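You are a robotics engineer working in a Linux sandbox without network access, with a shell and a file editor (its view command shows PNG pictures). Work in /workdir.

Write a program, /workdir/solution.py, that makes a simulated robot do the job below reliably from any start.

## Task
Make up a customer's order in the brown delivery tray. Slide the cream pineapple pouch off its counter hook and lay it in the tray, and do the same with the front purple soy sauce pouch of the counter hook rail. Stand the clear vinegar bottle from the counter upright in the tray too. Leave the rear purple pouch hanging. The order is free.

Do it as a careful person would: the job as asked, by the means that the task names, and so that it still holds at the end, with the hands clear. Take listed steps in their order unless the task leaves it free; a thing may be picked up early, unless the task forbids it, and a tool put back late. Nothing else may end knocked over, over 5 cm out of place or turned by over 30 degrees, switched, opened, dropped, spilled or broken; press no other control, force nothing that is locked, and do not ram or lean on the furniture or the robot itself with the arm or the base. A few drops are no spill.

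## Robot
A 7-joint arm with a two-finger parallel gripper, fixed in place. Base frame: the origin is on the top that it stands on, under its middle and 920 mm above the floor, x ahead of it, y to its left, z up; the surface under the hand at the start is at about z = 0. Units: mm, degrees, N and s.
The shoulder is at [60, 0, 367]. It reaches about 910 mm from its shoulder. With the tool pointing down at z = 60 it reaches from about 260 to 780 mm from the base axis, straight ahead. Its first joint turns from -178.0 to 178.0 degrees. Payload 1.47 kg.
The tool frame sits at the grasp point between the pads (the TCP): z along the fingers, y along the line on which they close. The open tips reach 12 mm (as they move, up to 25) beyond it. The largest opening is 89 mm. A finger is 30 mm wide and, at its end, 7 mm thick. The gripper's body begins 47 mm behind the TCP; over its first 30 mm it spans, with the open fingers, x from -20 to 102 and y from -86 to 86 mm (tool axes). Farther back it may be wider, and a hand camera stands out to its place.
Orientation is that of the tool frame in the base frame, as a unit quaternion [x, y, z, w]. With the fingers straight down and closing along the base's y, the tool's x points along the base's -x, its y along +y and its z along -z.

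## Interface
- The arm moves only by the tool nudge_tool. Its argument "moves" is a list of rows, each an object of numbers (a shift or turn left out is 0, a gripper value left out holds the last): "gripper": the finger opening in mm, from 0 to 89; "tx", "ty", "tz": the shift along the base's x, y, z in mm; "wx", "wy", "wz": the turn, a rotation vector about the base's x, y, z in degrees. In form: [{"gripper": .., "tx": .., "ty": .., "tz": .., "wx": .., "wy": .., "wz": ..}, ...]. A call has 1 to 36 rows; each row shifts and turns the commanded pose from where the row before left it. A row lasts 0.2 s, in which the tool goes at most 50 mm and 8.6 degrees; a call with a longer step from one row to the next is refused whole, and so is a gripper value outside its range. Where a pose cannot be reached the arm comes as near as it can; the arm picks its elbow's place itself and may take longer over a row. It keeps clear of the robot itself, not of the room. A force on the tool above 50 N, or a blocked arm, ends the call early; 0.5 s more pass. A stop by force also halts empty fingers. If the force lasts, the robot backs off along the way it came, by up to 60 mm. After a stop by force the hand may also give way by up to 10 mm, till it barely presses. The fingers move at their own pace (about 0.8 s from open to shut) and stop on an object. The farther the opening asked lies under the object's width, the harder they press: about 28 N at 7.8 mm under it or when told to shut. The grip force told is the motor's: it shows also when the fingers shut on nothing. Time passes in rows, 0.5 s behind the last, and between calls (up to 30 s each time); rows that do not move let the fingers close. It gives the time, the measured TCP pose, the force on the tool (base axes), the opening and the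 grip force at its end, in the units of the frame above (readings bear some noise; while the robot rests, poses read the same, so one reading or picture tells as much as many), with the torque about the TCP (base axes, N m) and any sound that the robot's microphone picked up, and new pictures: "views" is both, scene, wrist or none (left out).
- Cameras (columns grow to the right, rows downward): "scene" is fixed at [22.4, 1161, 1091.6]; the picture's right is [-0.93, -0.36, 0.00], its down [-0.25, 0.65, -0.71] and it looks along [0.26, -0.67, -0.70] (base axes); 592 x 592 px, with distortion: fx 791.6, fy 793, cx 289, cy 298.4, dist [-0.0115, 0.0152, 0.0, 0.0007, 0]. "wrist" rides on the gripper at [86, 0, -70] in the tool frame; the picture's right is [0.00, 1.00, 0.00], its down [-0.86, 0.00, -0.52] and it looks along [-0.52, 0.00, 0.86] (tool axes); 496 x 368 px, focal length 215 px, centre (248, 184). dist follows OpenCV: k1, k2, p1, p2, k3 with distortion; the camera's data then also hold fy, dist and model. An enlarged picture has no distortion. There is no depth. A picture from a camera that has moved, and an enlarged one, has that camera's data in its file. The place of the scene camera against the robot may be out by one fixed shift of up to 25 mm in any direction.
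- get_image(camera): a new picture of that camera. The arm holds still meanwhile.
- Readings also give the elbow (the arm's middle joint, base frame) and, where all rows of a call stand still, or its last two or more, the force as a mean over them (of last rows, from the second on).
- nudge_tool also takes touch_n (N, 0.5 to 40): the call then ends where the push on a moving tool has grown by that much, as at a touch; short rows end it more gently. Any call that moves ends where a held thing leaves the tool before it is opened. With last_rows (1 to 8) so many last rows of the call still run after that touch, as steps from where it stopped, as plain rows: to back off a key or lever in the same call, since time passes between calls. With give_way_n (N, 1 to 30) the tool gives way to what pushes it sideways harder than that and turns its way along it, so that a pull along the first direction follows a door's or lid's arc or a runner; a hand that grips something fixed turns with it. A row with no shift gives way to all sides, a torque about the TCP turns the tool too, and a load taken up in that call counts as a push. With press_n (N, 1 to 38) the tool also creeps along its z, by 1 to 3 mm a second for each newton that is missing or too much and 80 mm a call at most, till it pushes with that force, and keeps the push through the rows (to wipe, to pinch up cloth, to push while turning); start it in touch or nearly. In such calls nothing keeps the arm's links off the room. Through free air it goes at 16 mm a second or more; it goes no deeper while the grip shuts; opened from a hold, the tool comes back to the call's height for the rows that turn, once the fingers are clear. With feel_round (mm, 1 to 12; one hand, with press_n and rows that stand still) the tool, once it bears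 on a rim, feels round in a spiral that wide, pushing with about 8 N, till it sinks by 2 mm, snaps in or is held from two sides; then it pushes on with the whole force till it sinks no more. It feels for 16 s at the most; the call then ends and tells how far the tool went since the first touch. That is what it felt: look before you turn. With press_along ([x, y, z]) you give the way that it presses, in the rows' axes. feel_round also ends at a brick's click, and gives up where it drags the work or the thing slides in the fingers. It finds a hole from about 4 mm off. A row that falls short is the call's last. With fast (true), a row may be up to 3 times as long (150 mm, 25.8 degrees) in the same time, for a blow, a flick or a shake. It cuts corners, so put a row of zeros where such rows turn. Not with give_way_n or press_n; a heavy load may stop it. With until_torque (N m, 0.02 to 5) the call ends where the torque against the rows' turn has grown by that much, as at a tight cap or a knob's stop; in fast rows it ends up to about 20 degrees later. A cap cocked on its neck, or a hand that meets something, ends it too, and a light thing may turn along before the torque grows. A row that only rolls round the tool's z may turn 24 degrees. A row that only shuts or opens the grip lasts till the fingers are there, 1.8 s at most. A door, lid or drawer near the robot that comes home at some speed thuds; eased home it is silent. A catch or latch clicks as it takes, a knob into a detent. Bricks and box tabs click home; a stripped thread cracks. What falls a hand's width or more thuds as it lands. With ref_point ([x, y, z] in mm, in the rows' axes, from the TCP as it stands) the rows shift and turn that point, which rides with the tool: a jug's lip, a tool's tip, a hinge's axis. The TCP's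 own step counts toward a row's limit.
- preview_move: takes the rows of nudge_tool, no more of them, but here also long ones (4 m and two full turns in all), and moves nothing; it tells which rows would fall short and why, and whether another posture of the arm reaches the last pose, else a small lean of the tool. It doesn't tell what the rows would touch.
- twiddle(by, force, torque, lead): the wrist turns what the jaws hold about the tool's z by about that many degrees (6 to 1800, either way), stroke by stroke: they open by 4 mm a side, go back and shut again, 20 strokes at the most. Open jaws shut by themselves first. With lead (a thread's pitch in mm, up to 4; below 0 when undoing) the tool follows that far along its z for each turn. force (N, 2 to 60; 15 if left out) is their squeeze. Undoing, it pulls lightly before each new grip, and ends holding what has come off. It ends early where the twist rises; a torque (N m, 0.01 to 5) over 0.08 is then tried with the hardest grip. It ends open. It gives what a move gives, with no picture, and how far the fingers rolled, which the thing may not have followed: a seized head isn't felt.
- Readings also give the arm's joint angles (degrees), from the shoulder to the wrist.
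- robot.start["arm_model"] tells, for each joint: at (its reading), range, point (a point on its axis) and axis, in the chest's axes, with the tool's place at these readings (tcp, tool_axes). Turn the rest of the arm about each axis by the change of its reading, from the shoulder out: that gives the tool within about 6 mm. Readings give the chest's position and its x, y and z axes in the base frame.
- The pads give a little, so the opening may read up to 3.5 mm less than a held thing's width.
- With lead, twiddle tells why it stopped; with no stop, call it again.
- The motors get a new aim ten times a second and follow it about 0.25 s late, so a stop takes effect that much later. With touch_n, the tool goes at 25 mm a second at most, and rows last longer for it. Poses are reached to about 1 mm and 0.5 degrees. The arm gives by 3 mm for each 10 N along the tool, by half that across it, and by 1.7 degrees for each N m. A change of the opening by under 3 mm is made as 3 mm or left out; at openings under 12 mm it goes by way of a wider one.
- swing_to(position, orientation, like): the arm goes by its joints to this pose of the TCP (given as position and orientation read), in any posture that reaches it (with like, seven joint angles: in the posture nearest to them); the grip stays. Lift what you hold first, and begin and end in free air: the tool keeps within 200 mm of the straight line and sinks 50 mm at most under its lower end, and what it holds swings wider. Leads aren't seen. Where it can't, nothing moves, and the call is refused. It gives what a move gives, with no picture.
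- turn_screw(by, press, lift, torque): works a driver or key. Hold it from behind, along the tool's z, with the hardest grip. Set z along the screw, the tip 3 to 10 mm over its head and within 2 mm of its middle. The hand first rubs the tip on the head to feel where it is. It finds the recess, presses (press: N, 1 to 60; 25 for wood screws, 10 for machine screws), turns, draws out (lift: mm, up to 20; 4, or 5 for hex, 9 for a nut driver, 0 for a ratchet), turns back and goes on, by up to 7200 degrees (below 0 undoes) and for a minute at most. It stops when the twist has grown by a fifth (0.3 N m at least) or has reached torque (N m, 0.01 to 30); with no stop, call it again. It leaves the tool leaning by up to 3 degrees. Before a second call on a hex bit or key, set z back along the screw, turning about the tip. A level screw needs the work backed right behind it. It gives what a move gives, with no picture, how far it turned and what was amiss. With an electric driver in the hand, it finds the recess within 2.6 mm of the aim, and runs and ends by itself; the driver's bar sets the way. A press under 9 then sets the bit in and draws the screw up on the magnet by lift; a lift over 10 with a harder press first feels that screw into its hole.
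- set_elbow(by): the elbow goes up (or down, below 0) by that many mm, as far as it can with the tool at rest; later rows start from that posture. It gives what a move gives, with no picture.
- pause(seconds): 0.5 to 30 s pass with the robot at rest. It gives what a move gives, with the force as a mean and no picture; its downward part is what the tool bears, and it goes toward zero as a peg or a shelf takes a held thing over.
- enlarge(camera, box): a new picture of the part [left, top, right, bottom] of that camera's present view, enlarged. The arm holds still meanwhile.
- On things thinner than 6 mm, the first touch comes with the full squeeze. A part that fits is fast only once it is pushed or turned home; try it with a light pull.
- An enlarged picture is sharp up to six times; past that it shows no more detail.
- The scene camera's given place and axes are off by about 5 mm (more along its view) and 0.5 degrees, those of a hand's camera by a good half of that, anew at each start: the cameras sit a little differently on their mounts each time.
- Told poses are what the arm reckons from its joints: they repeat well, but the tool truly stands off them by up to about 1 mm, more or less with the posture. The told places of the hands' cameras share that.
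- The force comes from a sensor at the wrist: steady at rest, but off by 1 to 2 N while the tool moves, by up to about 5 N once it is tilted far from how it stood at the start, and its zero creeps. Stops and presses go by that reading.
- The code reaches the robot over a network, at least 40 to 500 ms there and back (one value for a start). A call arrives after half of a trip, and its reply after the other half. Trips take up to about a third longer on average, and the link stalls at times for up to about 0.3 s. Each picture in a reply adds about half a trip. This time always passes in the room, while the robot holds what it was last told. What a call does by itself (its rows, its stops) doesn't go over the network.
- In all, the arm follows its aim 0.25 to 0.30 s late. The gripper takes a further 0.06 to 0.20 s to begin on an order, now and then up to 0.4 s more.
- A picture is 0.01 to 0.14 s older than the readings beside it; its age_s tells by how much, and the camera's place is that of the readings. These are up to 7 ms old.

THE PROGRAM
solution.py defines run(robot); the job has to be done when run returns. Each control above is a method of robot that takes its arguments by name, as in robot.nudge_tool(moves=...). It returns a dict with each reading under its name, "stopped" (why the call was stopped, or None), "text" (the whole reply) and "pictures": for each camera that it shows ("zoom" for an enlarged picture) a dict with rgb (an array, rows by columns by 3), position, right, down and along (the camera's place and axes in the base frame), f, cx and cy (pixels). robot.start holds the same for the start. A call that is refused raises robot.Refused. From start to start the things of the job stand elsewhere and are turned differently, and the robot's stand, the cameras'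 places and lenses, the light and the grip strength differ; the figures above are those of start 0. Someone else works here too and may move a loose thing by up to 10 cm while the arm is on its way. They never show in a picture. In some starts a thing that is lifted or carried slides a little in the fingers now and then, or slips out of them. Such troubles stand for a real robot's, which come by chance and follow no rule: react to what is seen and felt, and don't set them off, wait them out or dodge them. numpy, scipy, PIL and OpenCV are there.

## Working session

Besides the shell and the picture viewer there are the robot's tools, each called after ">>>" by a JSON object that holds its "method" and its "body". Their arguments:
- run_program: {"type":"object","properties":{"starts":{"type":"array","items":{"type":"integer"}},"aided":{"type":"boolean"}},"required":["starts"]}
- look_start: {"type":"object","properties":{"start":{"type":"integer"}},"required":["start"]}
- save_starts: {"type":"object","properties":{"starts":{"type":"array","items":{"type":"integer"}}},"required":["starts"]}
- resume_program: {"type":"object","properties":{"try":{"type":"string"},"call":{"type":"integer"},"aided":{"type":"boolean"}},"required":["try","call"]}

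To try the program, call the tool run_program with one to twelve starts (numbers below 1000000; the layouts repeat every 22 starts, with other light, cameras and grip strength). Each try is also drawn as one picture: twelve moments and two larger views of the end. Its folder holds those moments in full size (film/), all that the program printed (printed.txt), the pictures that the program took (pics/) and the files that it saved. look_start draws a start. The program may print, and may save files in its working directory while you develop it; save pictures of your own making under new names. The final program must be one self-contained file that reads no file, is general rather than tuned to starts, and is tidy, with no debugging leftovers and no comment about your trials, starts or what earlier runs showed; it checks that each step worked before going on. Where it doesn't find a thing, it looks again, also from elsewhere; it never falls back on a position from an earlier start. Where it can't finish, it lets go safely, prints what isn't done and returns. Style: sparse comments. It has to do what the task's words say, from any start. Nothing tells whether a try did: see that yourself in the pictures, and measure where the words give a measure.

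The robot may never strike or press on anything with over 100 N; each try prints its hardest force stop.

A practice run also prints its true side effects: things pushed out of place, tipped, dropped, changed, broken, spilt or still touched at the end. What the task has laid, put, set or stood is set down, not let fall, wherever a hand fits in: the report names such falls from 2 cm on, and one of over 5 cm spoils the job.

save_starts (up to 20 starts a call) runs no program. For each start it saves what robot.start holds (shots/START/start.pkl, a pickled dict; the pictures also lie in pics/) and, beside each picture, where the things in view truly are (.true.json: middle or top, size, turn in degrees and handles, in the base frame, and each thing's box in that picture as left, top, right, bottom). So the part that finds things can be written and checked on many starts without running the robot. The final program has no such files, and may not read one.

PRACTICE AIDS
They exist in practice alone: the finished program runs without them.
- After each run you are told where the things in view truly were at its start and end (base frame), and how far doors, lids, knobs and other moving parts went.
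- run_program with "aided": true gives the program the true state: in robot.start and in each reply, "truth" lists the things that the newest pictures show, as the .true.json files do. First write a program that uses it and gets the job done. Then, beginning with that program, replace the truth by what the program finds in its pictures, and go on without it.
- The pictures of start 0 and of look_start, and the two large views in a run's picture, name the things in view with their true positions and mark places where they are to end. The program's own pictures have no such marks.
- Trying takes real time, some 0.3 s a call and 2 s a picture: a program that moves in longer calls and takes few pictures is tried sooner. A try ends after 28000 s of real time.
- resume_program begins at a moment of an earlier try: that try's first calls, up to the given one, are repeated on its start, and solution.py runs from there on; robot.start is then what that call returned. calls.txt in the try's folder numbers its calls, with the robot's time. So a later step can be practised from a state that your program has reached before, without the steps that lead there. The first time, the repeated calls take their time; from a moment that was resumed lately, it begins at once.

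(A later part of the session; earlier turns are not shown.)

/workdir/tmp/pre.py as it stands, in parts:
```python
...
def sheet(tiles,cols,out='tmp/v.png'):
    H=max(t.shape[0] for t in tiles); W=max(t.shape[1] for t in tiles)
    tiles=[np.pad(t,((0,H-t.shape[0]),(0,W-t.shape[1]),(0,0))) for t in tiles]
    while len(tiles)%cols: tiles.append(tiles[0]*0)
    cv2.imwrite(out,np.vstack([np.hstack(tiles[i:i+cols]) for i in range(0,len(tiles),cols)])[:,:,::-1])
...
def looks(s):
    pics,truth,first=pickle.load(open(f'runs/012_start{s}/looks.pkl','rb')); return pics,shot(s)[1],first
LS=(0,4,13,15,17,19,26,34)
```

```bash
cd /workdir && cat src/c_world.py src/c2_sight.py
```

```text
# ---------------------------------------------------------------- the things and where they are

TRAY_HALF, TRAY_RIM, TRAY_FLOOR = np.array([117.5, 235.0]), 40.0, 4.0
BOTTLE_RADIUS, CAP_MIDDLE, CAP_WIDTH = 34.5, 183.5, 31.0
BAR_LOW, BAR_HIGH, BAR_THICK, POST, WALL = 285.0, 315.0, 7.0, 362.5, 92.0
WIRE_HEIGHT, WIRE_LENGTH, WIRE_SLOPE, TIP_LENGTH, TIP_BEND = 283.0, 172.0, 2.8, 19.0, 31.0
# Pouch axes: x through it, y across, z toward its top. It hangs rolled about x.
POUCHES = {'soy': dict(half=np.array([13, 43, 92.5]), hole=np.array([0, -35, 85.0]), roll=-18.0),
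           'pineapple': dict(half=np.array([11, 52.5, 75]), hole=np.array([0, 0, 68.0]), roll=0.0)}


def pouch_box(name, T):
    half = POUCHES[name]['half']
    return box(T, half - half[0], half[0])


def pouch_balls(name, T):
    thick, wide, high = POUCHES[name]['half']
    balls = ball_grid((0,), np.linspace(8 - wide, wide - 8, 4), np.linspace(8 - high, high - 8, 6), thick)
    return np.column_stack([apply(T, balls[:, :3]), balls[:, 3]])


def bottle_balls(T):
    balls = np.array([(0, 0, z, BOTTLE_RADIUS + 1) for z in (35, 60, 90, 120)]
                     + [(*(26 * heading(a)[:2]), 9, 9) for a in range(0, 360, 45)])
    return np.column_stack([apply(T, balls[:, :3]), balls[:, 3]])


class World:
    """What is known of the counter. The rail's x points to the window, its y along the bar."""

    def __init__(self):
        self.rail = self.tray = self.bottle = None
        self.hooks = {}      # name: root, bend and tip of the wire
        self.hanging = {}    # name: pose
        self.lying = {}
        self.rear = None

    def hang(self, name, hole):
        R = self.rail[:3, :3] @ turn((1, 0, 0), POUCHES[name]['roll'])
        return pose(hole - R @ POUCHES[name]['hole'], R)

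    def fixtures(self):
        def block(x, y, z):
            low, high = np.array([x, y, z], float).T
            return box(self.rail @ pose((low + high) / 2), (high - low) / 2)

        found = [block((-900, 200), (-1300, 1300), (-100, 0)), block((WALL, 300), (-1300, 1300), (0, 1500)),
                 block((0, BAR_THICK), (-POST - 20, POST + 20), (BAR_LOW, BAR_HIGH))]
        for side in (-1, 1):
            found.append(block((3, 33), (side * POST - 14, side * POST + 14), (0, BAR_HIGH + 6)))
            # Past the rail's ends the counter isn't surveyed: the arm stays high there.
            beyond = sorted((side * (POST + 235), side * 1300))
            found += [block((-720, WALL), beyond, (0, 190)), block((-40, WALL), beyond, (0, 600))]
        for root, bend, tip in self.hooks.values():
            found += [rod(root, bend, 3), rod(bend, tip, 3), box(pose(root, self.rail[:3, :3]) @ pose((7, 0, 12)), (12, 16, 35))]
        return found

    def rim(self):
        x, y = TRAY_HALF - 3
        return ([box(self.tray @ pose((s * x, 0, TRAY_RIM / 2)), (3, y, TRAY_RIM / 2)) for s in (-1, 1)]
                + [box(self.tray @ pose((0, s * y, TRAY_RIM / 2)), (x, 3, TRAY_RIM / 2)) for s in (-1, 1)]
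                + [box(self.tray, (x, y, TRAY_FLOOR))])

    def thing(self, name):
        if name == 'bottle' and self.bottle is not None:
            return [rod(apply(self.bottle, 30 * UP), apply(self.bottle, 122 * UP), BOTTLE_RADIUS),
                    rod(apply(self.bottle, 150 * UP), apply(self.bottle, 180 * UP), 17)]
        if name == 'rear' and self.rear is not None:
            return [pouch_box('soy', self.rear)]
        return [pouch_box(name, place[name]) for place in (self.hanging, self.lying) if name in place]

    def obstacles(self, *but):
        things = [b for name in ('bottle', 'rear', *POUCHES) if name not in but for b in self.thing(name)]
        return self.fixtures() + self.rim() + things

    def in_tray(self, points):
        """How far the points lie inside the tray's walls."""
        local = apply(np.linalg.inv(self.tray), points)
        return (TRAY_HALF - 6 - np.abs(local[..., :2])).min(-1)




# ---------------------------------------------------------------- seeing

def ramp(value, zero, one):
    return np.clip((value - zero) / (one - zero), 0, 1)


def camera_pose(picture):
    return pose(picture['position'], np.column_stack([picture[k] for k in ('right', 'down', 'along')]))


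def colour_maps(rgb):
    """How well each pixel fits the colours of the things, with the picture's colour cast taken out."""
    rgb = cv2.GaussianBlur(rgb.astype(np.float32), (0, 0), 0.7) + 4
    usable = rgb[(rgb.max(2) > 60) & (rgb.max(2) < 245)][::5]
    gain = np.ones(3)
    for _ in range(4):
        tint = usable * gain / (usable * gain).max(1, keepdims=True)
        greys = tint[tint.min(1) > 0.68]
        if len(greys) > 400:
            gain *= (1, 0.93, 0.865) / np.median(greys, 0)
    rgb = np.minimum(rgb * (gain / gain.min()), 259).astype(np.float32)
    hue, sat, value = cv2.split(cv2.cvtColor(rgb / 259, cv2.COLOR_RGB2HSV))
    hue, light = (hue + 60) % 360 - 60, value / np.percentile(value, 60)

    def hues(low, high, soft=4):
        return ramp(hue, low - soft, low) * ramp(hue, high + soft, high)

    green = cv2.GaussianBlur(np.log(rgb) @ np.float32([-0.6, 1, -0.4]), (0, 0), 0.8)
    ridges = cv2.morphologyEx(np.log(rgb.min(2)), cv2.MORPH_TOPHAT, np.ones((9, 9), np.uint8))
    return {'rail': ramp(green, 0.01, 0.06) * ramp(light, 0.95, 0.7) * ramp(rgb[..., 0] / rgb[..., 2], 1.55, 1.35),
            'tray': hues(21, 39) * ramp(sat, 0.33, 0.42) * ramp(sat, 0.85, 0.75),
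            'cap': hues(44, 66) * ramp(sat + 0.25 * ramp(value, 0.85, 0.97), 0.38, 0.5) * ramp(light, 0.5, 0.7),
            'soy': hues(-48, -12, 6) * ramp(sat, 0.25, 0.4),
            'pineapple': hues(2, 17) * ramp(sat, 0.38, 0.5) * ramp(light, 0.4, 0.6),
            'cream': hues(33, 70) * ramp(sat, 0.18, 0.28),
            'wire': ramp(ridges, 0.03, 0.5) * ramp(sat, 0.35, 0.2)}


class View:
    def __init__(self, picture, correction=None):
        self.camera = camera_pose(picture) if correction is None else correction @ camera_pose(picture)
        self.focal = np.array([picture['f'], picture.get('fy', picture['f'])])
        self.centre = np.array([picture['cx'], picture['cy']]) - 0.5
        rgb = np.ascontiguousarray(picture['rgb'])
        if picture.get('dist') is not None:
            K = np.array([[self.focal[0], 0, self.centre[0]], [0, self.focal[1], self.centre[1]], [0, 0, 1]])
            rgb = cv2.undistort(rgb, K, np.array(picture['dist'], float))
        self.maps, self.blurred = colour_maps(rgb), {}

    def project(self, points):
        local = (points - self.camera[:3, 3]) @ self.camera[:3, :3]
        return self.centre + self.focal * local[..., :2] / np.maximum(local[..., 2:], 1e-3)

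    def on_plane(self, pixels, height):
        rays = np.insert((pixels - self.centre) / self.focal, 2, 1, axis=-1) @ self.camera[:3, :3].T
        return self.camera[:3, 3] + rays * (height - self.camera[2, 3]) / np.minimum(rays[..., 2:], -1e-3)

    def sample(self, colour, points, blur):
        """The colour map's values where the points appear; nan outside the picture."""
        if (colour, blur) not in self.blurred:
            self.blurred[colour, blur] = cv2.GaussianBlur(self.maps[colour], (0, 0), blur)
        pixels = np.moveaxis(self.project(points)[..., ::-1], -1, 0)
        return ndimage.map_coordinates(self.blurred[colour, blur], pixels, order=1, cval=np.nan)


def contrast(views, T, pattern, blur=0.8):
    """Mean over the pattern's pairs of points of how much more the first shows the colour than the second."""
    total = 0
    for view, (colour, on, off) in product(views, pattern):
        total = total + np.nan_to_num(view.sample(colour, apply(T, on), blur) - view.sample(colour, apply(T, off), blur)).mean(-1)
    return total / len(views) / len(pattern)


def pairs(colour, points, *offsets):
    """A pattern's part: the colour shows at the points, and doesn't at these offsets from them."""
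    points = np.asarray(points, float)
    return colour, np.vstack([points] * len(offsets)), np.vstack([points + by for by in offsets])


def search(score, centre, span, count=1500):
    """The best values within the span about the centre, and their score."""
    rng = np.random.default_rng(0)
    centre, span = np.asarray(centre, float), np.asarray(span, float)
    pool = centre + span * rng.uniform(-1, 1, (count, len(span)))
    step = 1.5 * span / count ** (1 / len(span))
    for _ in range(9):
        marks = np.concatenate([score(pool[k:k + 4000]) for k in range(0, len(pool), 4000)])
        best = pool[np.argsort(-marks)[:20]]
        moved = np.repeat(best, 15, 0) + step * rng.normal(size=(300, len(span)))
        pool, step = np.vstack([best, np.clip(moved, centre - span, centre + span)]), 0.65 * step
    return best[0], marks.max()


def level_poses(values):
    """Poses on the counter from rows of x, y and yaw."""
    values = np.asarray(values, float)
    T = np.zeros(values.shape[:-1] + (4, 4)) + np.eye(4)
    T[..., :3, :3] = Rotation.from_rotvec(np.radians(values[..., 2:]) * UP).as_matrix()
    T[..., :2, 3] = values[..., :2]
    return T


def refine(views, T, pattern, span, blur=0.8, count=1500):
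    """The pose on the counter near T where the pattern fits best, and how well."""
    values, mark = search(lambda v: contrast(views, T @ level_poses(v), pattern, blur), (0, 0, 0), span, count)
    return T @ level_poses(values), mark


def tray_pattern(*margins):
    on, off = [], []
    for axis, side, z, margin in product((0, 1), (-1, 1), (0, TRAY_RIM), margins):
        edge = np.insert(np.outer(np.linspace(-0.85, 0.85, 6), TRAY_HALF[1 - axis]), axis, side * TRAY_HALF[axis], axis=1)
        edge, out = np.insert(edge, 2, z, axis=1), side * margin * np.eye(3)[axis]
        on.append(edge - out)
        off.append(edge + out)
    return [('tray', np.vstack(on), np.vstack(off))]


def rail_pattern(margin):
    bar = [(BAR_THICK / 2, y, (BAR_LOW + BAR_HIGH) / 2) for y in np.linspace(-POST, POST, 14)]
    posts = [(17, side * POST, z) for side, z in product((-1, 1), range(50, 251, 50))]
    return [pairs('rail', bar, *(margin * np.array(by) for by in ((0.7, 0, 0.7), (-0.7, 0, -0.7), (0.7, 0, -0.7), (-0.7, 0, 0.7)))),
            pairs('rail', posts, *(margin * heading(a) for a in range(0, 360, 90)))]


def find_rail(views):
    def placed(v):
        zero = np.zeros(v.shape[:-1])
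        return level_poses(np.stack([zero, zero, v[..., 2]], -1)) @ level_poses(np.stack([v[..., 0], v[..., 1], zero], -1))

    values, _ = search(lambda v: contrast(views, placed(v), rail_pattern(90), 7), (600, 0, 0), (350, 700, 180), 60000)
    T, _ = refine(views, placed(values), rail_pattern(50), (60, 60, 8), 3)
    return refine(views, T, rail_pattern(26), (20, 20, 3), 1.5)


def find_tray(views):
    def score(v):
        return contrast(views, level_poses(v), tray_pattern(50), 5)

    values, _ = search(score, (100, 0, 0), (800, 900, 90), 30000)
    return refine(views, level_poses(values), tray_pattern(5, 15), (40, 40, 8))


def find_caps(view, height):
    """Where yellow caps stand if they are at this height, the likeliest first."""
    mask = ndimage.binary_fill_holes(cv2.morphologyEx((view.maps['cap'] > 0.4).astype(np.uint8), cv2.MORPH_CLOSE, np.ones((3, 3), np.uint8)))
    labels, count = ndimage.label(mask)
    found = []
    for k in np.flatnonzero(np.bincount(labels.ravel())[1:] > 20) + 1:
        pixels = np.argwhere(labels == k)[:, ::-1].astype(np.int32)
        hull = cv2.convexHull(pixels)
        m = cv2.moments(hull)
        if m['m00'] < 10:
            continue
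        cap = view.on_plane(np.array([m['m10'], m['m01']]) / m['m00'], height)
        rims = cap + [CAP_WIDTH / 2 * heading(a) + z * UP for a, z in product(range(0, 360, 20), (-8.5, 8.5))]
        expected = cv2.contourArea(cv2.convexHull(view.project(rims).astype(np.float32)))
        found.append((len(pixels) / max(expected, 1), cap))
    return sorted(found, key=lambda f: abs(np.log(f[0])))
```

```bash
cd /workdir && cat src/d_plan.py src/e_arm.py
```

```text
# ---------------------------------------------------------------- planning

POUCH_OPENING, LAY_OPENING, CAP_OPENING = 24.0, 28.0, 60.0
CARRY_HEIGHT = 54.0


class Leg:
    """A straight piece of motion: where it ends for each candidate, and what it has to keep clear of."""

    def __init__(self, ends, opening, obstacles, near=(), load=None, margin=4.0):
        self.ends, self.opening, self.margin = np.asarray(ends), opening, margin
        self.obstacles, self.near, self.load = obstacles, near, load


class Batch:
    """Candidate motions; those that can't be reached or would hit something drop out."""

    def __init__(self, model, index, q):
        self.model, self.index, self.q = model, index, q
        self.marks = np.zeros((len(q), 0, 7))
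        self.spare, self.ease = np.full(len(q), 30.0), np.full(len(q), 25.0)

    def keep(self, which):
        for name in ('index', 'q', 'marks', 'spare', 'ease'):
            setattr(self, name, getattr(self, name)[which])

    def mark(self):
        self.marks = np.concatenate([self.marks, self.q[:, None]], 1)
        return self

    def back_to(self, mark):
        self.q = self.marks[:, mark]
        return self

    def run(self, *legs):
        for leg in legs:
            if not len(self.q):
                break
            shift, spin = difference(self.model.tcp(self.q), leg.ends[self.index])
            steps = int(max(np.linalg.norm(shift, axis=1).max() / 35, np.linalg.norm(spin, axis=1).max() / 0.17)) + 1
            for left in range(steps, 0, -1):
                goal = between(self.model.tcp(self.q), leg.ends[self.index], 1 / left)
                q, reached = self.model.solve(goal, self.q, 3)
                reached &= np.abs(q - self.q).max(1) < 0.5
                self.q = q
                spare = self.model.clearance(q, leg.opening, leg.obstacles, leg.load, leg.near) - leg.margin
                self.spare, self.ease = np.minimum(self.spare, spare), np.minimum(self.ease, self.model.comfort(q))
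                self.keep(reached & (self.spare > 0) & (self.ease > 3))
                if not len(self.q):
                    break
        return self

    def ranked(self, costs, q_now, mark):
        """Order of the candidates, counting tight places and the way from the present posture to a mark."""
        way = np.degrees(np.abs(self.marks[:, mark] - q_now)) @ (1, 1, 1, 1, 0.6, 0.6, 0.3)
        return np.argsort(costs[self.index] + 0.03 * way + 120 / (self.spare + 4) + 100 / (self.ease + 2))


def candidates(model, leg):
    """All postures that reach the leg's ends without a collision."""
    hand = hand_balls(leg.opening)
    free = np.flatnonzero(gap(apply(leg.ends, hand[:, :3]), hand[:, 3], [*leg.obstacles, *leg.near]) > leg.margin)
    if not len(free):
        return Batch(model, free, np.zeros((0, 7)))
    index, q = model.postures(leg.ends[free])
    return Batch(model, free[index], q).run(leg)


def route(model, start, goal, opening, obstacles, load=None):
    """Postures that lead from start to goal by straight joint moves clear of the obstacles, or None."""
    rng = np.random.default_rng(0)
    ends = np.array([start, goal])
    at_ends = model.clearance(ends, opening, obstacles, load)
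    mixed = np.r_[np.zeros(20), np.ones(20), rng.random(60)][:, None]
    seeds = start + (goal - start) * mixed
    aims = model.tcp(seeds)
    aims = shifted(aims, rng.normal(0, 70, (100, 3)) + UP * rng.uniform(0, 250, (100, 1)))
    vias = model.solve(aims, seeds, 5)[0]
    nodes = np.vstack([ends, vias[model.clearance(vias, opening, obstacles, load) > 35]])
    length = np.linalg.norm((nodes[:, None] - nodes) * (1, 1, 1, 1, 0.6, 0.6, 0.3), axis=-1) + 0.15
    cleared = set()
    for _ in range(250):
        distance, before = csgraph.dijkstra(length, indices=0, return_predecessors=True)
        if not np.isfinite(distance[1]):
            break
        path = [1]
        while path[0] != 0:
            path.insert(0, before[path[0]])
        for a, b in zip(path, path[1:]):
            if (a, b) in cleared:
                continue
            qs = np.linspace(nodes[a], nodes[b], int(np.abs(nodes[b] - nodes[a]).max() / 0.035) + 2)
            away = np.linalg.norm(model.tcp(qs)[:, None, :3, 3] - model.tcp(ends)[:, :3, 3], axis=-1)
            needed = np.minimum(25, (at_ends - 2 + 0.12 * away).min(1))
            if (model.clearance(qs, opening, obstacles, load) < needed).any():
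                length[a, b] = length[b, a] = 0
                break
            cleared.add((a, b))
        else:
            return nodes[path[1:]]
    return None


def first_routed(model, batch, costs, q_now, mark, opening, obstacles, load=None):
    """The best candidate to whose marked posture a way leads: (its number, the way)."""
    if len(batch.q):
        for k in batch.ranked(costs, q_now, mark)[:12]:
            way = route(model, q_now, batch.marks[k, mark], opening, obstacles, load)
            if way is not None:
                return batch.index[k], way
    raise Trouble('no free way for the arm')


def backed(T, distance):
    return shifted(T, -distance * T[..., :3, 2])


def slide_path(world, name, held):
    """Tool poses that lead the pouch's hole along the wire, up its bent end and well clear of the tip."""
    root, bend, tip = world.hooks[name]
    T = world.hanging[name]
    out, ramp = unit(bend - root), unit(tip - bend)
    hole = apply(T, POUCHES[name]['hole'])
    run = out * ((bend - hole) @ out)
    stations = ((0.4 * run, 2, 0), (run - 25 * out, 2, 0), (run, 2, 14), (run + 0.5 * TIP_LENGTH * ramp, 3, 24),
                (run + (TIP_LENGTH + 12) * ramp, 5, 24), (run + (TIP_LENGTH + 50) * ramp, 14, 10))
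    return [pose(hole + by + lift * UP, turn(np.cross(out, UP), lean)) @ shifted(T, -hole) @ np.linalg.inv(held)
            for by, lift, lean in stations]


def pouch_approach(world, name, held, twist):
    """Tool poses before and at a grip, turned about the finger tips so that the wrist stays away from the rail."""
    T = world.hanging[name]
    square = T @ np.linalg.inv(held)
    tips = apply(square, (0, 0, tip_reach(0)))
    grip = pose(tips, turn(np.cross(square[:3, 2], T[:3, 0]), twist)) @ pose(-tips) @ square
    return shifted(grip, -70 * square[:3, 2]), grip


def pinch(name, side, pitch, offset, flip):
    """A pouch's pose in the tool when the pads hold its top right next to the hole, or None if they'd miss it."""
    shape = POUCHES[name]
    upright = turn((1, 0, 0), -shape['roll'])
    z = upright @ (0, -side * np.cos(np.radians(pitch)), -np.sin(np.radians(pitch)))
    beside = upright @ (0, side * np.sin(np.radians(pitch)), -np.cos(np.radians(pitch)))
    pad = np.array([a * z + b * beside for a, b in product(range(-38, 0, 4), range(-14, 15, 4))])
    for past in range(8, 37, 4):
        tips = shape['hole'] + offset * beside + past * z
        if (np.abs(tips + pad) < shape['half']).all(1).mean() > 0.8:
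            return np.linalg.inv(pose(tips - tip_reach(0) * z, axes(z, np.array([flip, 0, 0]))))
    return None


def plan_pouch_grip(model, world, name, q_now, opening):
    """A pinch on the pouch's top: (the pouch's pose in the tool, twist, way)."""
    options, costs = [], []
    for side, pitch, offset, flip in product((-1, 1), range(20, 91, 7), (27, 35), (-1, 1)):
        held = pinch(name, side, pitch, offset, flip)
        for twist in (0, 8, 16, 24, 32) if held is not None else ():
            options.append((held, twist))
            costs.append(0.35 * twist + 0.2 * abs(pitch - 70) + 0.5 * offset)
    befores, grips = np.swapaxes([pouch_approach(world, name, *option) for option in options], 0, 1)
    slides = np.array([slide_path(world, name, held) for held, _ in options])
    rest, near = world.obstacles(name, 'rear'), world.thing('rear')
    batch = candidates(model, Leg(grips, POUCH_OPENING, rest, near)).mark()
    batch.run(Leg(befores, POUCH_OPENING, rest, near)).mark().back_to(0)
    batch.run(*(Leg(slides[:, k], 2, rest, near, margin=0) for k in range(slides.shape[1])))
    i, way = first_routed(model, batch, np.array(costs), q_now, 1, opening, world.obstacles())
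    return *options[i], way


def drape(name, held, flat, slope):
    """Tool poses that set a hanging pouch's foot down and then lay it over into the pose `flat`."""
    half = POUCHES[name]['half']
    tool = flat @ np.linalg.inv(held)
    pads = apply(tool, (0, 0, 12))
    along = unit(2 * unit(pads - flat[:3, 3]) - tool[:3, 2])
    hinge = np.cross(along, UP)
    length = (pads - flat[:3, 3]) @ along + 0.92 * np.abs(along @ flat[:3, :3]) @ half
    foot = np.array([*(pads - length * along)[:2], TRAY_FLOOR])
    poses = []
    for lean, bend, rise in ((90, 90, 50), (90, 90, 4), (68, 78, 4), (45, (78 + slope) / 2, 6), (24, slope, 10), (0, slope, 28)):
        at = foot + turn(hinge, lean) @ along * (length - 8 * (0 < lean < 90) - 12 * (lean == 0)) + rise * UP
        poses.append(pose(at, turn(hinge, bend)) @ pose(-pads) @ tool)
    return poses


def plan_lay(model, world, name, held, q_now):
    """Where to lay a pouch that is at `held` in the tool: (tool poses, pose to withdraw to, flat pose, way)."""
    half = POUCHES[name]['half']
    corners = np.array([(0, y * half[1], z * half[2]) for y, z in product((-1, 1), repeat=2)])
    others = [b for other in ('bottle', *POUCHES) if other != name for b in world.thing(other)]
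    home = unit((world.tray[:3, 3] - model.point[0]) * (1, 1, 0))
    turns = [turn(UP, yaw) @ turn((0, 1, 0), 90 * face) for yaw, face in product(range(0, 360, 15), (-1, 1))]
    flats = world.tray @ np.array([pose((x, y, TRAY_FLOOR + half[0]), R)
                                   for x, y, R in product(range(-45, 46, 15), range(-165, 166, 15), turns)])
    outline = pouch_balls(name, np.eye(4))
    room = np.minimum(world.in_tray(apply(flats, corners)).min(1), gap(apply(flats, outline[:, :3]), outline[:, 3], others))
    flats, room = flats[room > 10], room[room > 10]
    if not len(flats):
        raise Trouble('no room in the tray')
    wish = 200 / np.minimum(room, 35) - 0.03 * (flats[:, :3, 3] @ home)
    best = np.argsort(wish + np.random.default_rng(0).uniform(0, 8, len(wish)))[:200]
    options = list(product(best, (50, 65)))
    paths = np.array([drape(name, held, flats[k], slope) for k, slope in options])
    costs = np.array([wish[k] + 0.1 * slope for k, slope in options])
    outs = backed(paths[:, -1], 45)
    everything = world.obstacles(name)
    batch = candidates(model, Leg(paths[:, -1], LAY_OPENING, everything)).mark()
    batch.run(*(Leg(paths[:, k], 2, everything) for k in range(paths.shape[1] - 2, -1, -1))).mark().back_to(0)
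    batch.run(Leg(outs, LAY_OPENING, everything), Leg(shifted(outs, 60 * UP), LAY_OPENING, everything))
    i, way = first_routed(model, batch, costs, q_now, 1, 2, everything, pouch_balls(name, held))
    return paths[i], outs[i], flats[options[i][0]], way


def plan_carry(model, world, held, q):
    """A low, level way for the bottle into a corner of the tray: (cost, tool poses, the bottle's place)."""
    start = model.tcp(q)
    foot = start @ held
    load, everything = bottle_balls(held), world.obstacles('bottle')
    spots = apply(world.tray, [(x, y, TRAY_FLOOR) for x, y in product((-55, 0, 55), (-172, -86, 0, 86, 172))])
    others = [b for name in POUCHES for b in world.thing(name)]
    spots = spots[gap(spots[:, None] + 12 * UP, BOTTLE_RADIUS + 12, others) > 0]
    wish = -0.06 * np.linalg.norm((spots - model.point[0])[:, :2], axis=1) + 0.08 * spots @ world.rail[:3, 0]
    spots, wish = spots[np.argsort(wish)[:5]], np.sort(wish)[:5]
    pulls = [np.zeros(3)] + [-d * world.rail[:3, :3] @ heading(a) for d in (120, 240) for a in (-50, 0, 50)]
    paths, costs, places = [], [], []
    for (spot, cost), pull, lift, yaw in product(zip(spots, wish), pulls, (12, CARRY_HEIGHT), range(-120, 121, 30)):
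        def carried(position, height, angle):
            return pose((*position[:2], height), turn(UP, angle) @ foot[:3, :3]) @ np.linalg.inv(held)

        via = foot[:3, 3] + pull
        paths.append([carried(foot[:3, 3], max(lift, foot[2, 3]), 0), carried(via, lift, 0), carried(via, CARRY_HEIGHT, 0),
                      carried(spot, CARRY_HEIGHT, yaw), carried(spot, TRAY_FLOOR + 8, yaw)])
        length = np.linalg.norm(pull) + np.linalg.norm(spot - via)
        costs.append(cost + 0.01 * length + 0.02 * abs(yaw) + 3 * (lift < CARRY_HEIGHT))
        places.append(spot)
    if not paths:
        return None
    paths, costs = np.array(paths), np.array(costs)
    batch = Batch(model, np.arange(len(paths)), np.tile(q, (len(paths), 1))).mark()
    batch.run(Leg(paths[:, 0], CAP_WIDTH, everything),
              *(Leg(paths[:, k], CAP_WIDTH, everything, load=load) for k in range(1, 5)))
    batch.run(Leg(backed(paths[:, 4], 70), CAP_OPENING, everything))
    if not len(batch.q):
        return None
    k = batch.ranked(costs, q, 0)[0]
    i = batch.index[k]
    return costs[i] + 120 / (batch.spare[k] + 4), paths[i], places[i]


def cap_grip(foot, R):
    level = np.hypot(*R[:2, 2])
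    return pose(foot + (CAP_MIDDLE + 3 * level) * UP - (9 - 4 * level) * R[:, 2], R)


def plan_bottle_grip(model, world, q_now, opening):
    """A grip on the cap, as steep as there is room for, from which the bottle can be carried to the tray."""
    grips, costs = [], []
    for pitch, yaw, flip in product((90, 75, 60, 45, 30, 15), range(0, 360, 15), (-1, 1)):
        z = heading(yaw) * np.cos(np.radians(pitch)) - UP * np.sin(np.radians(pitch))
        grips.append(cap_grip(world.bottle[:3, 3], axes(z, flip * heading(yaw + 90))))
        costs.append(0.08 * (90 - pitch))
    grips, costs = np.array(grips), np.array(costs)
    rest = world.obstacles('bottle')
    batch = candidates(model, Leg(grips, CAP_OPENING, rest, margin=7)).mark()
    batch.run(Leg(backed(grips, 70), CAP_OPENING, rest, margin=7)).mark().back_to(0)
    batch.run(Leg(shifted(grips, 15 * UP), CAP_WIDTH, rest, margin=7))
    tried = set()
    for k in batch.ranked(costs, q_now, 1) if len(batch.q) else ():
        i = batch.index[k]
        if i in tried:
            continue
        tried.add(i)
        if len(tried) > 25:
            break
        if plan_carry(model, world, np.linalg.inv(grips[i]) @ world.bottle, batch.marks[k, 0]):
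            way = route(model, q_now, batch.marks[k, 1], opening, world.obstacles())
            if way is not None:
                return grips[i], way
    raise Trouble('no free way to the bottle')




def viewpoints(world, target, distance, *angles):
    """Places at these (azimuth from the rail's front, elevation) about the target."""
    return [target + distance * world.rail[:3, :3] @ turn(UP, -a) @ turn((0, 1, 0), e) @ (-1, 0, 0) for a, e in angles]


def plan_look(model, obstacles, q_now, opening, target, eyes, right=np.zeros(3)):
    """A way to where the hand camera sees the target above the fingers, from one of the first eyes in reach."""
    poses, costs = [], []
    for (rank, eye), roll in product(enumerate(eyes), range(0, 360, 20)):
        along = unit(target - eye)
        R = axes(along, turn(along, roll) @ (0.01, 0, 1)) @ turn((1, 0, 0), -14)
        poses.append(pose(eye, R) @ np.linalg.inv(CAMERA_IN_TOOL))
        costs.append(4 * rank - 40 * R[:, 0] @ right)
    batch = candidates(model, Leg(poses, opening, obstacles, margin=30)).mark()
    return first_routed(model, batch, np.array(costs), q_now, 0, opening, obstacles)[1]
# ---------------------------------------------------------------- moving

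class Arm:
    def __init__(self, robot):
        self.robot, self.model, self.reading = robot, Model(robot.start), robot.start

    @property
    def pose(self):
        return pose(self.reading['position'], Rotation.from_quat(self.reading['orientation']).as_matrix())

    @property
    def q(self):
        return np.radians(self.reading['joint angles'])

    @property
    def width(self):
        return self.reading['grip_width']

    def move(self, *poses, step=30.0, spin_step=6.0, **options):
        """Straight moves through the poses. Returns why the arm stopped early, or None."""
        rows, last = [], self.pose
        for T in poses:
            shift, spin = difference(last, T)
            spin, last = np.degrees(spin), T
            n = int(max(np.linalg.norm(shift) / step, np.linalg.norm(spin) / spin_step)) + 1
            rows += [dict(zip(('tx', 'ty', 'tz', 'wx', 'wy', 'wz'), (np.r_[shift, spin] / n).tolist()))] * n
        for k in range(0, len(rows), 36):
            self.reading = self.robot.nudge_tool(moves=rows[k:k + 36], **options)
            log(self, 'move')  # DEV
            if self.reading['stopped']:
                return self.reading['stopped']
        return None

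    def grip(self, opening):
        self.reading = self.robot.nudge_tool(moves=[{'gripper': float(opening)}])
        log(self, f'grip {opening}')  # DEV

    def swing(self, way):
        """Joint moves through the postures, in hops short enough to stay on the checked line."""
        for goal in way:
            start = self.q
            hops = int(np.abs((goal - start) * (1, 1, 1, 1, 0.7, 0.7, 0.3)).max() / 0.6) + 1
            for q in np.linspace(start, goal, hops + 1)[1:]:
                T = self.model.tcp(q)
                try:
                    self.reading = self.robot.swing_to(position=T[:3, 3].tolist(), like=np.degrees(q).tolist(),
                                                       orientation=Rotation.from_matrix(T[:3, :3]).as_quat().tolist())
                except self.robot.Refused:
                    note('REFUSED')  # DEV
                    self.move(*self.model.tcp(np.linspace(self.q, q, 5)[1:]))
                log(self, f'swing dq {np.degrees(np.abs(self.q - q).max()):.1f}')  # DEV
                if self.reading['stopped']:
                    return self.reading['stopped']
        return None
```

```bash
cd /workdir && cat tmp/build.sh tmp/dev.py tmp/truthworld.py tmp/aided3.py tmp/x2.py tmp/pre.py
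```

```text
#!/bin/bash
cd /workdir; cat src/a_geom.py src/b_model.py src/c_world.py src/c2_sight.py src/d_plan.py src/e_arm.py tmp/dev.py "$@" > solution.py; python3 -m py_compile solution.py


np.set_printoptions(precision=1,suppress=True,linewidth=170)
LOG=open('log.txt','w')
def note(*a):
    print(*a,file=LOG,flush=True)
def log(arm,what):
    r=arm.reading
    extra=[l for l in r['text'].split('\n') if l.split(':')[0] not in ('time','position','orientation','ft_force','moment','grip_width','grip_force','joint angles','elbow','chest position','chest axes') and not l.startswith('joints allow') and not l.startswith('mean force')]
    extra=' | '.join(extra)[:400].split('; the commanded')[0]
    note(f"  {r['time']:.1f} {what} p{np.round(r['position']).astype(int).tolist()} F{r['ft_force']} w{r['grip_width']}/{r['grip_force']:.0f} q{np.round(r['joint angles']).astype(int).tolist()}".replace(', ',','),extra)
def dproj(c,P):
    d=np.asarray(P,float)-c['position']; z=d@c['along']
    return np.stack([c['cx']+c['f']*(d@c['right'])/z,c['cy']+c.get('fy',c['f'])*(d@c['down'])/z],-1)
def snap(robot,P,r,cam='scene'):
    c=robot.start['pictures']['scene'] if cam=='scene' else robot.get_image(camera='wrist')['pictures']['wrist']
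    u=dproj(c,P); h=c['f']*r/((np.asarray(P)-c['position'])@c['along']); H,W=c['rgb'].shape[:2]
    u=np.clip(u,h,(W-h,H-h))
    rep=robot.enlarge(camera=cam,box=[float(v) for v in (u[0]-h,u[1]-h,u[0]+h,u[1]+h)])
    if 'truth' in rep: note('    truth',[(t['name'][:3],[int(v) for v in t['centre']],t.get('tilt')) for t in rep['truth'] if 'centre' in t and t['name'][:3] in ('soy','pin','vin')])
    return rep
def truth_world(things):
    T={t['name']:t for t in things if 'centre' in t}
    pa=T['pineapple pouch']; yaw=round((pa['yaw']+89)/45)*45
    R=turn(UP,yaw); w=World()
    F=pose(np.array(pa['centre'])*(1,1,0)-R@(544,290,0),R); w.F=F
    w.rail=F@pose((584,307.5,0)); w.tray=F@pose((240,320,0))
    w.bottle=pose(np.array(T['vinegar bottle']['centre'])*(1,1,0))
    for n,y,s,x in (('soy',590,2.3,508),('pineapple',290,3.2,544)):
        root=np.array([572,y,283.]); d=turn((0,1,0),s)@(-1,0,0); bend=root+d*WIRE_LENGTH; tip=bend+turn((0,1,0),TIP_BEND)@d*TIP_LENGTH
        w.hooks[n]=apply(F,[root,bend,tip]); w.hanging[n]=w.hang(n,apply(F,root+d*(572-x)))
        if n=='soy': w.rear=w.hang(n,apply(F,root+d*(572-543)))
    return w
def run(robot):
    arm=Arm(robot); M=arm.model; w=truth_world(robot.start['truth'])
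    try: job(robot,arm,M,w)
    except Trouble as e: print('TROUBLE',e)
def chk(arm,what,lo):
    if arm.reading['stopped'] or arm.width<lo: print('ODD',what,arm.reading['time'],arm.width,arm.reading['stopped'],[l for l in arm.reading['text'].split('\n') if 'sound' in l])
    if arm.width<lo: raise Trouble('lost')
def job(robot,arm,M,w):
    arm.grip(CAP_OPENING)
    g,way=plan_bottle_grip(M,w,arm.q,CAP_OPENING); arm.swing(way)
    for k in range(3):
        rep=robot.nudge_tool(moves=[{}],views='both')
        t=[t for t in rep['truth'] if t['name']=='vinegar bottle']
        if not t or np.linalg.norm(t[0]['centre'][:2]-w.bottle[:2,3])<3: break
        print('BOTTLE MOVED',w.bottle[:2,3],t[0]['centre']); w.bottle=pose(np.array(t[0]['centre'])*(1,1,0))
        g,way=plan_bottle_grip(M,w,arm.q,CAP_OPENING); arm.swing(way)
    arm.move(g,step=15); arm.grip(0); arm.reading=robot.pause(seconds=0.6); log(arm,'pause')
    c,path,spot=plan_carry(M,w,np.linalg.inv(g)@w.bottle,arm.q)
    arm.move(path[0],step=10); chk(arm,'lift',25); arm.move(*path[1:],step=20,spin_step=4); snap(robot,spot+100*UP,130); chk(arm,'carry',25)
    arm.move(shifted(path[-1],-16*UP),step=1.5,touch_n=3); arm.grip(CAP_OPENING); w.bottle=pose(spot)
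    arm.move(backed(arm.pose,70)); arm.grip(POUCH_OPENING)
    for n in ('soy','pineapple'):
        held,tw,way=plan_pouch_grip(M,w,n,arm.q,POUCH_OPENING); g=pouch_approach(w,n,held,tw)[1]; note(n,'twist',tw)
        arm.swing(way); arm.move(g,step=12); P=w.hanging[n][:3,3]+60*UP
        arm.grip(0); arm.reading=robot.pause(seconds=1); log(arm,'pause'); snap(robot,P,100)
        for T in slide_path(w,n,held):
            arm.move(T,step=4,touch_n=10); chk(arm,n+' slide',0.6)
        snap(robot,T[:3,3]-40*UP,130)
        w.hanging.pop(n)
        lay,out,flat,way=plan_lay(M,w,n,held,arm.q); note('flat',flat[:3,3])
        arm.swing(way); snap(robot,flat[:3,3]+50*UP,150); chk(arm,n+' swing',0.6)
        arm.move(*lay[1:],step=12); chk(arm,n+' lay',0.6)
        arm.grip(LAY_OPENING)
        arm.move(out,step=8); arm.move(shifted(out,60*UP)); snap(robot,flat[:3,3],150); w.lying[n]=flat
def run(robot):
    arm=Arm(robot); M=arm.model; w=truth_world(robot.start['truth'])
    def look(tag,target,eyes,*right):
        way=plan_look(M,w.obstacles(),arm.q,89,target,eyes,*right); arm.swing(way)
        pic=robot.get_image(camera='wrist')['pictures']['wrist']; pics[tag]=pic
        note(tag,apply(np.linalg.inv(w.F),pic['position']),np.degrees(arm.q))
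    pics={}
    R=w.rail; t=apply(R,(-225,0,60))
    look('over',t,viewpoints(w,t,620,(0,66),(20,66),(-20,66),(0,58)),R[:3,1]); pics['scene']=robot.get_image(camera='scene')['pictures']['scene']
    for n in ('soy','pineapple'):
        hole=apply(w.hanging[n],POUCHES[n]['hole']); t=hole-35*R[:3,0]-30*UP
        for side in (1,-1):
            try: look(n+str(side),t,viewpoints(w,t,270,(side*52,38),(side*52,50),(side*40,38)))
            except Trouble: note('no',n,side)
    cap=apply(w.bottle,CAP_MIDDLE*UP)
    look('cap',cap,viewpoints(w,cap,280,(0,45),(40,45),(-40,45),(0,33)))
    g,way=plan_bottle_grip(M,w,arm.q,89); arm.swing(way); pics['cap2']=robot.get_image(camera='wrist')['pictures']['wrist']
    pickle.dump((pics,robot.start['truth'],robot.start['pictures']),open('looks.pkl','wb'))
import time,pickle
import pickle,json,time,sys,glob
exec(''.join(open(f).read() for f in ('src/a_geom.py','src/b_model.py','src/c_world.py','src/c2_sight.py','src/d_plan.py','tmp/truthworld.py')))
np.set_printoptions(precision=1,suppress=True,linewidth=170)
def loadpic(path):
    c=json.load(open(path+'.json')); c['rgb']=cv2.imread(path+'.png')[:,:,::-1].copy(); return c
def err(T,truth,half=False):
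    E=np.linalg.inv(truth)@T; a=azimuth(E[:3,0])
    if half and abs(a)>90: a=(a+90)%180-90
    return np.array([E[0,3],E[1,3],a])
def shot(s):
    return pickle.load(open(f'shots/{s}/start.pkl','rb')),truth_world(json.load(open(f'shots/{s}/pics/000_scene.true.json'))['things'])
def draw_boxes(im,v,boxes,k,col=(255,0,0)):
    for T,half,r in boxes:
        P=apply(T,np.array(list(product((-1,1),repeat=3)))*half)
        for a in range(8):
            for b in (1,2,4):
                if not a&b:
                    seg=np.linspace(P[a],P[a|b],30); seg=seg[(seg-v.camera[:3,3])@v.camera[:3,2]>20]
                    if len(seg)>1: cv2.polylines(im,[(((v.project(seg)+0.5)*k-0.5)*16).astype(np.int32)],False,col,1,cv2.LINE_AA,4)
def big(pic,k): return cv2.resize(pic['rgb'],None,fx=k,fy=k,interpolation=cv2.INTER_CUBIC)
def sheet(tiles,cols,out='tmp/v.png'):
    H=max(t.shape[0] for t in tiles); W=max(t.shape[1] for t in tiles)
    tiles=[np.pad(t,((0,H-t.shape[0]),(0,W-t.shape[1]),(0,0))) for t in tiles]
    while len(tiles)%cols: tiles.append(tiles[0]*0)
    cv2.imwrite(out,np.vstack([np.hstack(tiles[i:i+cols]) for i in range(0,len(tiles),cols)])[:,:,::-1])
def paint(pic,v,keys=('rail','tray','cap','soy','pineapple')):
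    out=np.repeat(pic['rgb'].mean(2,keepdims=True)*0.35,3,2)
    for k in keys:
        c=dict(rail=(0,255,0),tray=(60,120,255),cap=(255,255,0),soy=(255,0,255),pineapple=(255,60,0),cream=(0,255,255),wire=(255,255,255))[k]
        m=v.maps[k][...,None]; out=out*(1-m)+m*c
    return out.astype(np.uint8)
def looks(s):
    pics,truth,first=pickle.load(open(f'runs/012_start{s}/looks.pkl','rb')); return pics,shot(s)[1],first
LS=(0,4,13,15,17,19,26,34)
```

```bash
cd /workdir && sed -i 's#runs/012_start#runs/013_start#; s#LS=(0,4,13,15,17,19,26,34)#LS=(0,4,13,15,17,19,26,33)#' tmp/pre.py && for s in 0 4 13 15 17 19 26 33; do echo == $s; grep -v '^  ' runs/013_start$s/log.txt; done
cat > tmp/s6.py <<'E'
exec(open('tmp/pre.py').read())
tiles=[]
for s in LS:
    pics,w,first=looks(s); tiles.append(pics['over']['rgb'])
sheet(tiles,3)
E
python3 tmp/s6.py
```

```text
== 0
over [108.1 306.6 625.5] [  70.2  -23.     0.1  100.2   -6.6  100.3 -111.1]
soy1 [310.7 726.  420.9] [ 83.9  56.1  -2.7  38.  -47.8  95.5  13. ]
soy-1 [366.7 454.9 462.2] [ 68.6   8.6  -1.2 107.  -41.3  40.6 148.7]
pineapple1 [378.2 457.  420.2] [ 65.6   3.9   4.5 115.1 -51.2  79.3  32.1]
pineapple-1 [379.3 122.3 420.5] [ 42.3 -30.6 -17.5 143.   11.6  35.6 145.8]
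cap [377.8 142.3 380.4] [  44.9  -28.   -27.7  146.6  -29.4   31.7 -124. ]
== 4
over [107.3 307.1 625.5] [ 35.1 -16.9   1.8  95.4   6.4  97.6 129.5]
soy1 [365.7 726.  461.4] [138.7 -18.2 -30.6 121.5 -33.3  63.6 -79. ]
soy-1 [342.3 422.5 420.6] [101.7 -12.9 -33.1 121.9  30.4  61.8  94.4]
pineapple1 [377.6 456.7 419.8] [ 105.6  -14.5  -36.6  128.5  -37.9   33.5 -106.7]
pineapple-1 [379.1 122.9 420. ] [ 71.2  20.1 -46.9 101.6  66.3  82.8 -29.2]
cap [213.1 -79.6 381.1] [ 49.4  31.4 -36.8  97.2  83.2  50.9 -35.2]
== 13
over [107.4 306.1 626. ] [  19.7  -28.4    0.   104.2   -6.5  101.2 -117.9]
soy1 [310.  726.5 420.9] [ 32.9  41.1  -0.3  58.2 -44.7  88.3  -5.4]
soy-1 [367.2 454.5 462.2] [ 24.5   2.6  -6.3 114.9 -41.1  36.7 145.5]
pineapple1 [377.6 457.2 419.3] [ 26.5   2.9  -2.3 121.4 -56.5  79.6  55.6]
pineapple-1 [378.6 122.3 419.8] [ -6.8 -26.1 -25.4 137.3  23.1  43.8 144.9]
cap [ 246.7 -133.   380.2] [-103.5  -25.3    0.2  146.5   44.9   61.7  152.2]
== 15
over [106.7 306.9 625.3] [  33.4   -6.2   37.8   82.9   -2.9   99.8 -109.6]
no soy 1
soy-1 [343.2 422.7 421.3] [  29.    25.9   40.    88.3  -34.2   40.1 -150.2]
pineapple1 [377.9 457.  419.7] [ 37.4  26.   43.8  87.6 -58.8  94.9  12.1]
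pineapple-1 [379.4 122.3 420.2] [ 32.1 -18.8   4.  135.3  20.9  31.2 150.1]
cap [263.8 -54.6 381. ] [  39.3  -61.1  -23.4  161.8  -38.3   55.1 -140.9]
== 17
over [108.8 305.7 625.9] [  79.1   -5.2   -4.    83.3   -7.2   99.9 -106.1]
no soy 1
soy-1 [342.2 422.6 421.1] [  54.5   16.9    1.5   99.6   19.4   25.5 -155.8]
pineapple1 [377.6 456.2 420.7] [ 68.   22.5  -0.5  81.9 -38.5  86.7 -19.7]
pineapple-1 [378.3 122.3 420.6] [ 32.4 -19.    3.9 135.5  19.9  30.9 150.8]
cap [402.8 106.4 381. ] [  32.9  -11.6   -4.4  132.8  -23.7   36.1 -135.1]
== 19
over [107.1 307.2 625.4] [105.1 -25.6 -22.5  99.4 -17.  103.3 -99.6]
soy1 [310.2 726.4 420.7] [ 84.1  56.1  -3.1  38.1 -47.6  95.4  13.3]
soy-1 [366.6 454.1 461.4] [ 72.1   8.3  -5.1 107.6 -40.8  39.8 148.5]
pineapple1 [377.8 457.1 419.3] [ 69.    4.    1.  115.1 -51.2  79.3  31.9]
pineapple-1 [379.3 123.  419.7] [ 42.1 -30.5 -17.2 143.2  11.8  35.2 145.6]
cap [430.5  43.7 380.4] [  36.9  -31.3  -36.   165.6 -150.9   26.8  139.9]
== 26
over [107.1 307.2 625.4] [ 73.1 -19.9 -25.9  95.9  -3.8  96.9 139.1]
soy1 [366.2 725.7 461.6] [137.  -18.1 -29.2 121.7 -32.7  62.9 -79.4]
soy-1 [343.3 422.5 421.3] [101.2 -12.6 -32.5 121.5  30.3  62.   94.3]
pineapple1 [378.3 456.6 419.4] [ 107.8  -14.9  -38.7  128.5  -39.5   33.8 -105.4]
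pineapple-1 [378.5 123.4 420.6] [ 68.7  18.8 -43.5 102.1  65.2  81.2 -28.8]
cap [214.1 -79.2 380.5] [ 49.8  31.5 -37.1  97.2  83.2  50.6 -34.9]
== 33
over [109.1 306.3 626.3] [  75.5   -4.9   -0.7   82.9   -6.8  100.2 -106.4]
no soy 1
soy-1 [343.3 422.4 421.6] [  53.8   17.     2.3   99.5   18.9   25.6 -155.3]
pineapple1 [377.9 456.8 420.6] [ 66.8  22.7   1.2  81.6 -39.1  87.1 -19.4]
pineapple-1 [379.2 122.4 420.2] [ 32.3 -18.8   3.9 135.3  20.6  31.2 150.2]
cap [251.6 213.6 381.1] [ 54.5 -26.5  -2.6 145.6 -30.5  41.5 -90.9]
```

View /workdir/tmp/v.png

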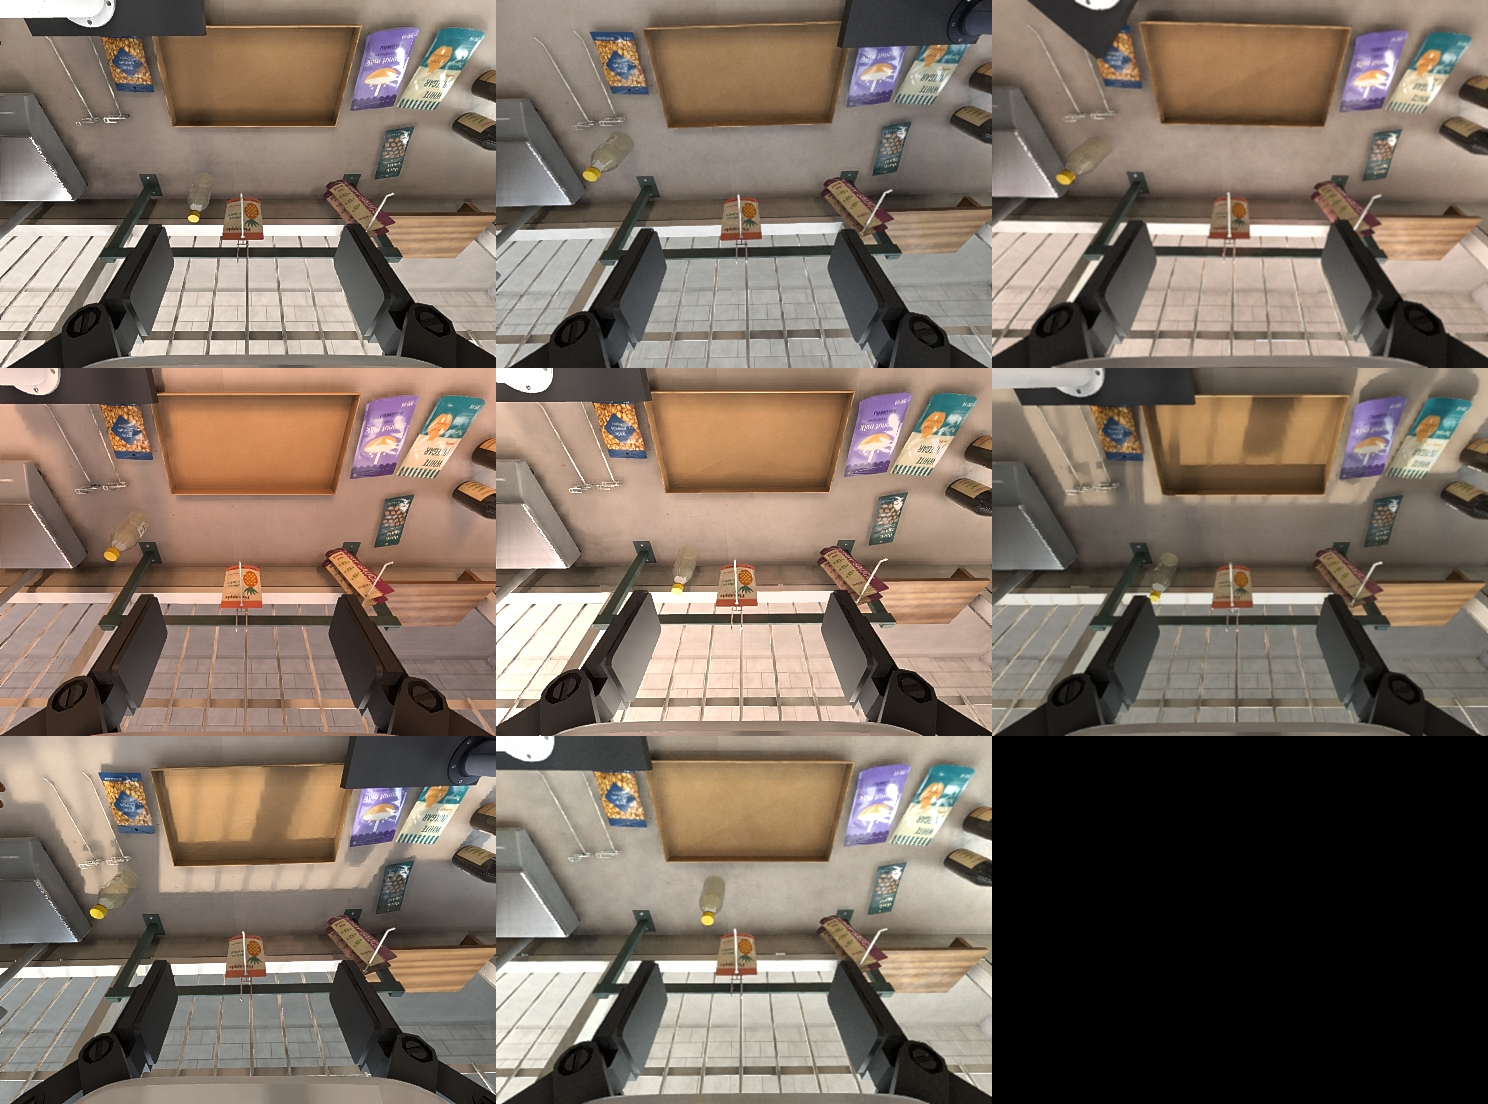

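```bash
cd /workdir && cat > tmp/s6.py <<'E'
exec(open('tmp/pre.py').read())
tiles=[]
for s in (0,4,17,19):
    pics,w,first=looks(s)
    for k in ('soy-1','pineapple1','cap2'): tiles.append(pics[k]['rgb'])
sheet(tiles,3)
E
python3 tmp/s6.py
```

```text
(no output)
```

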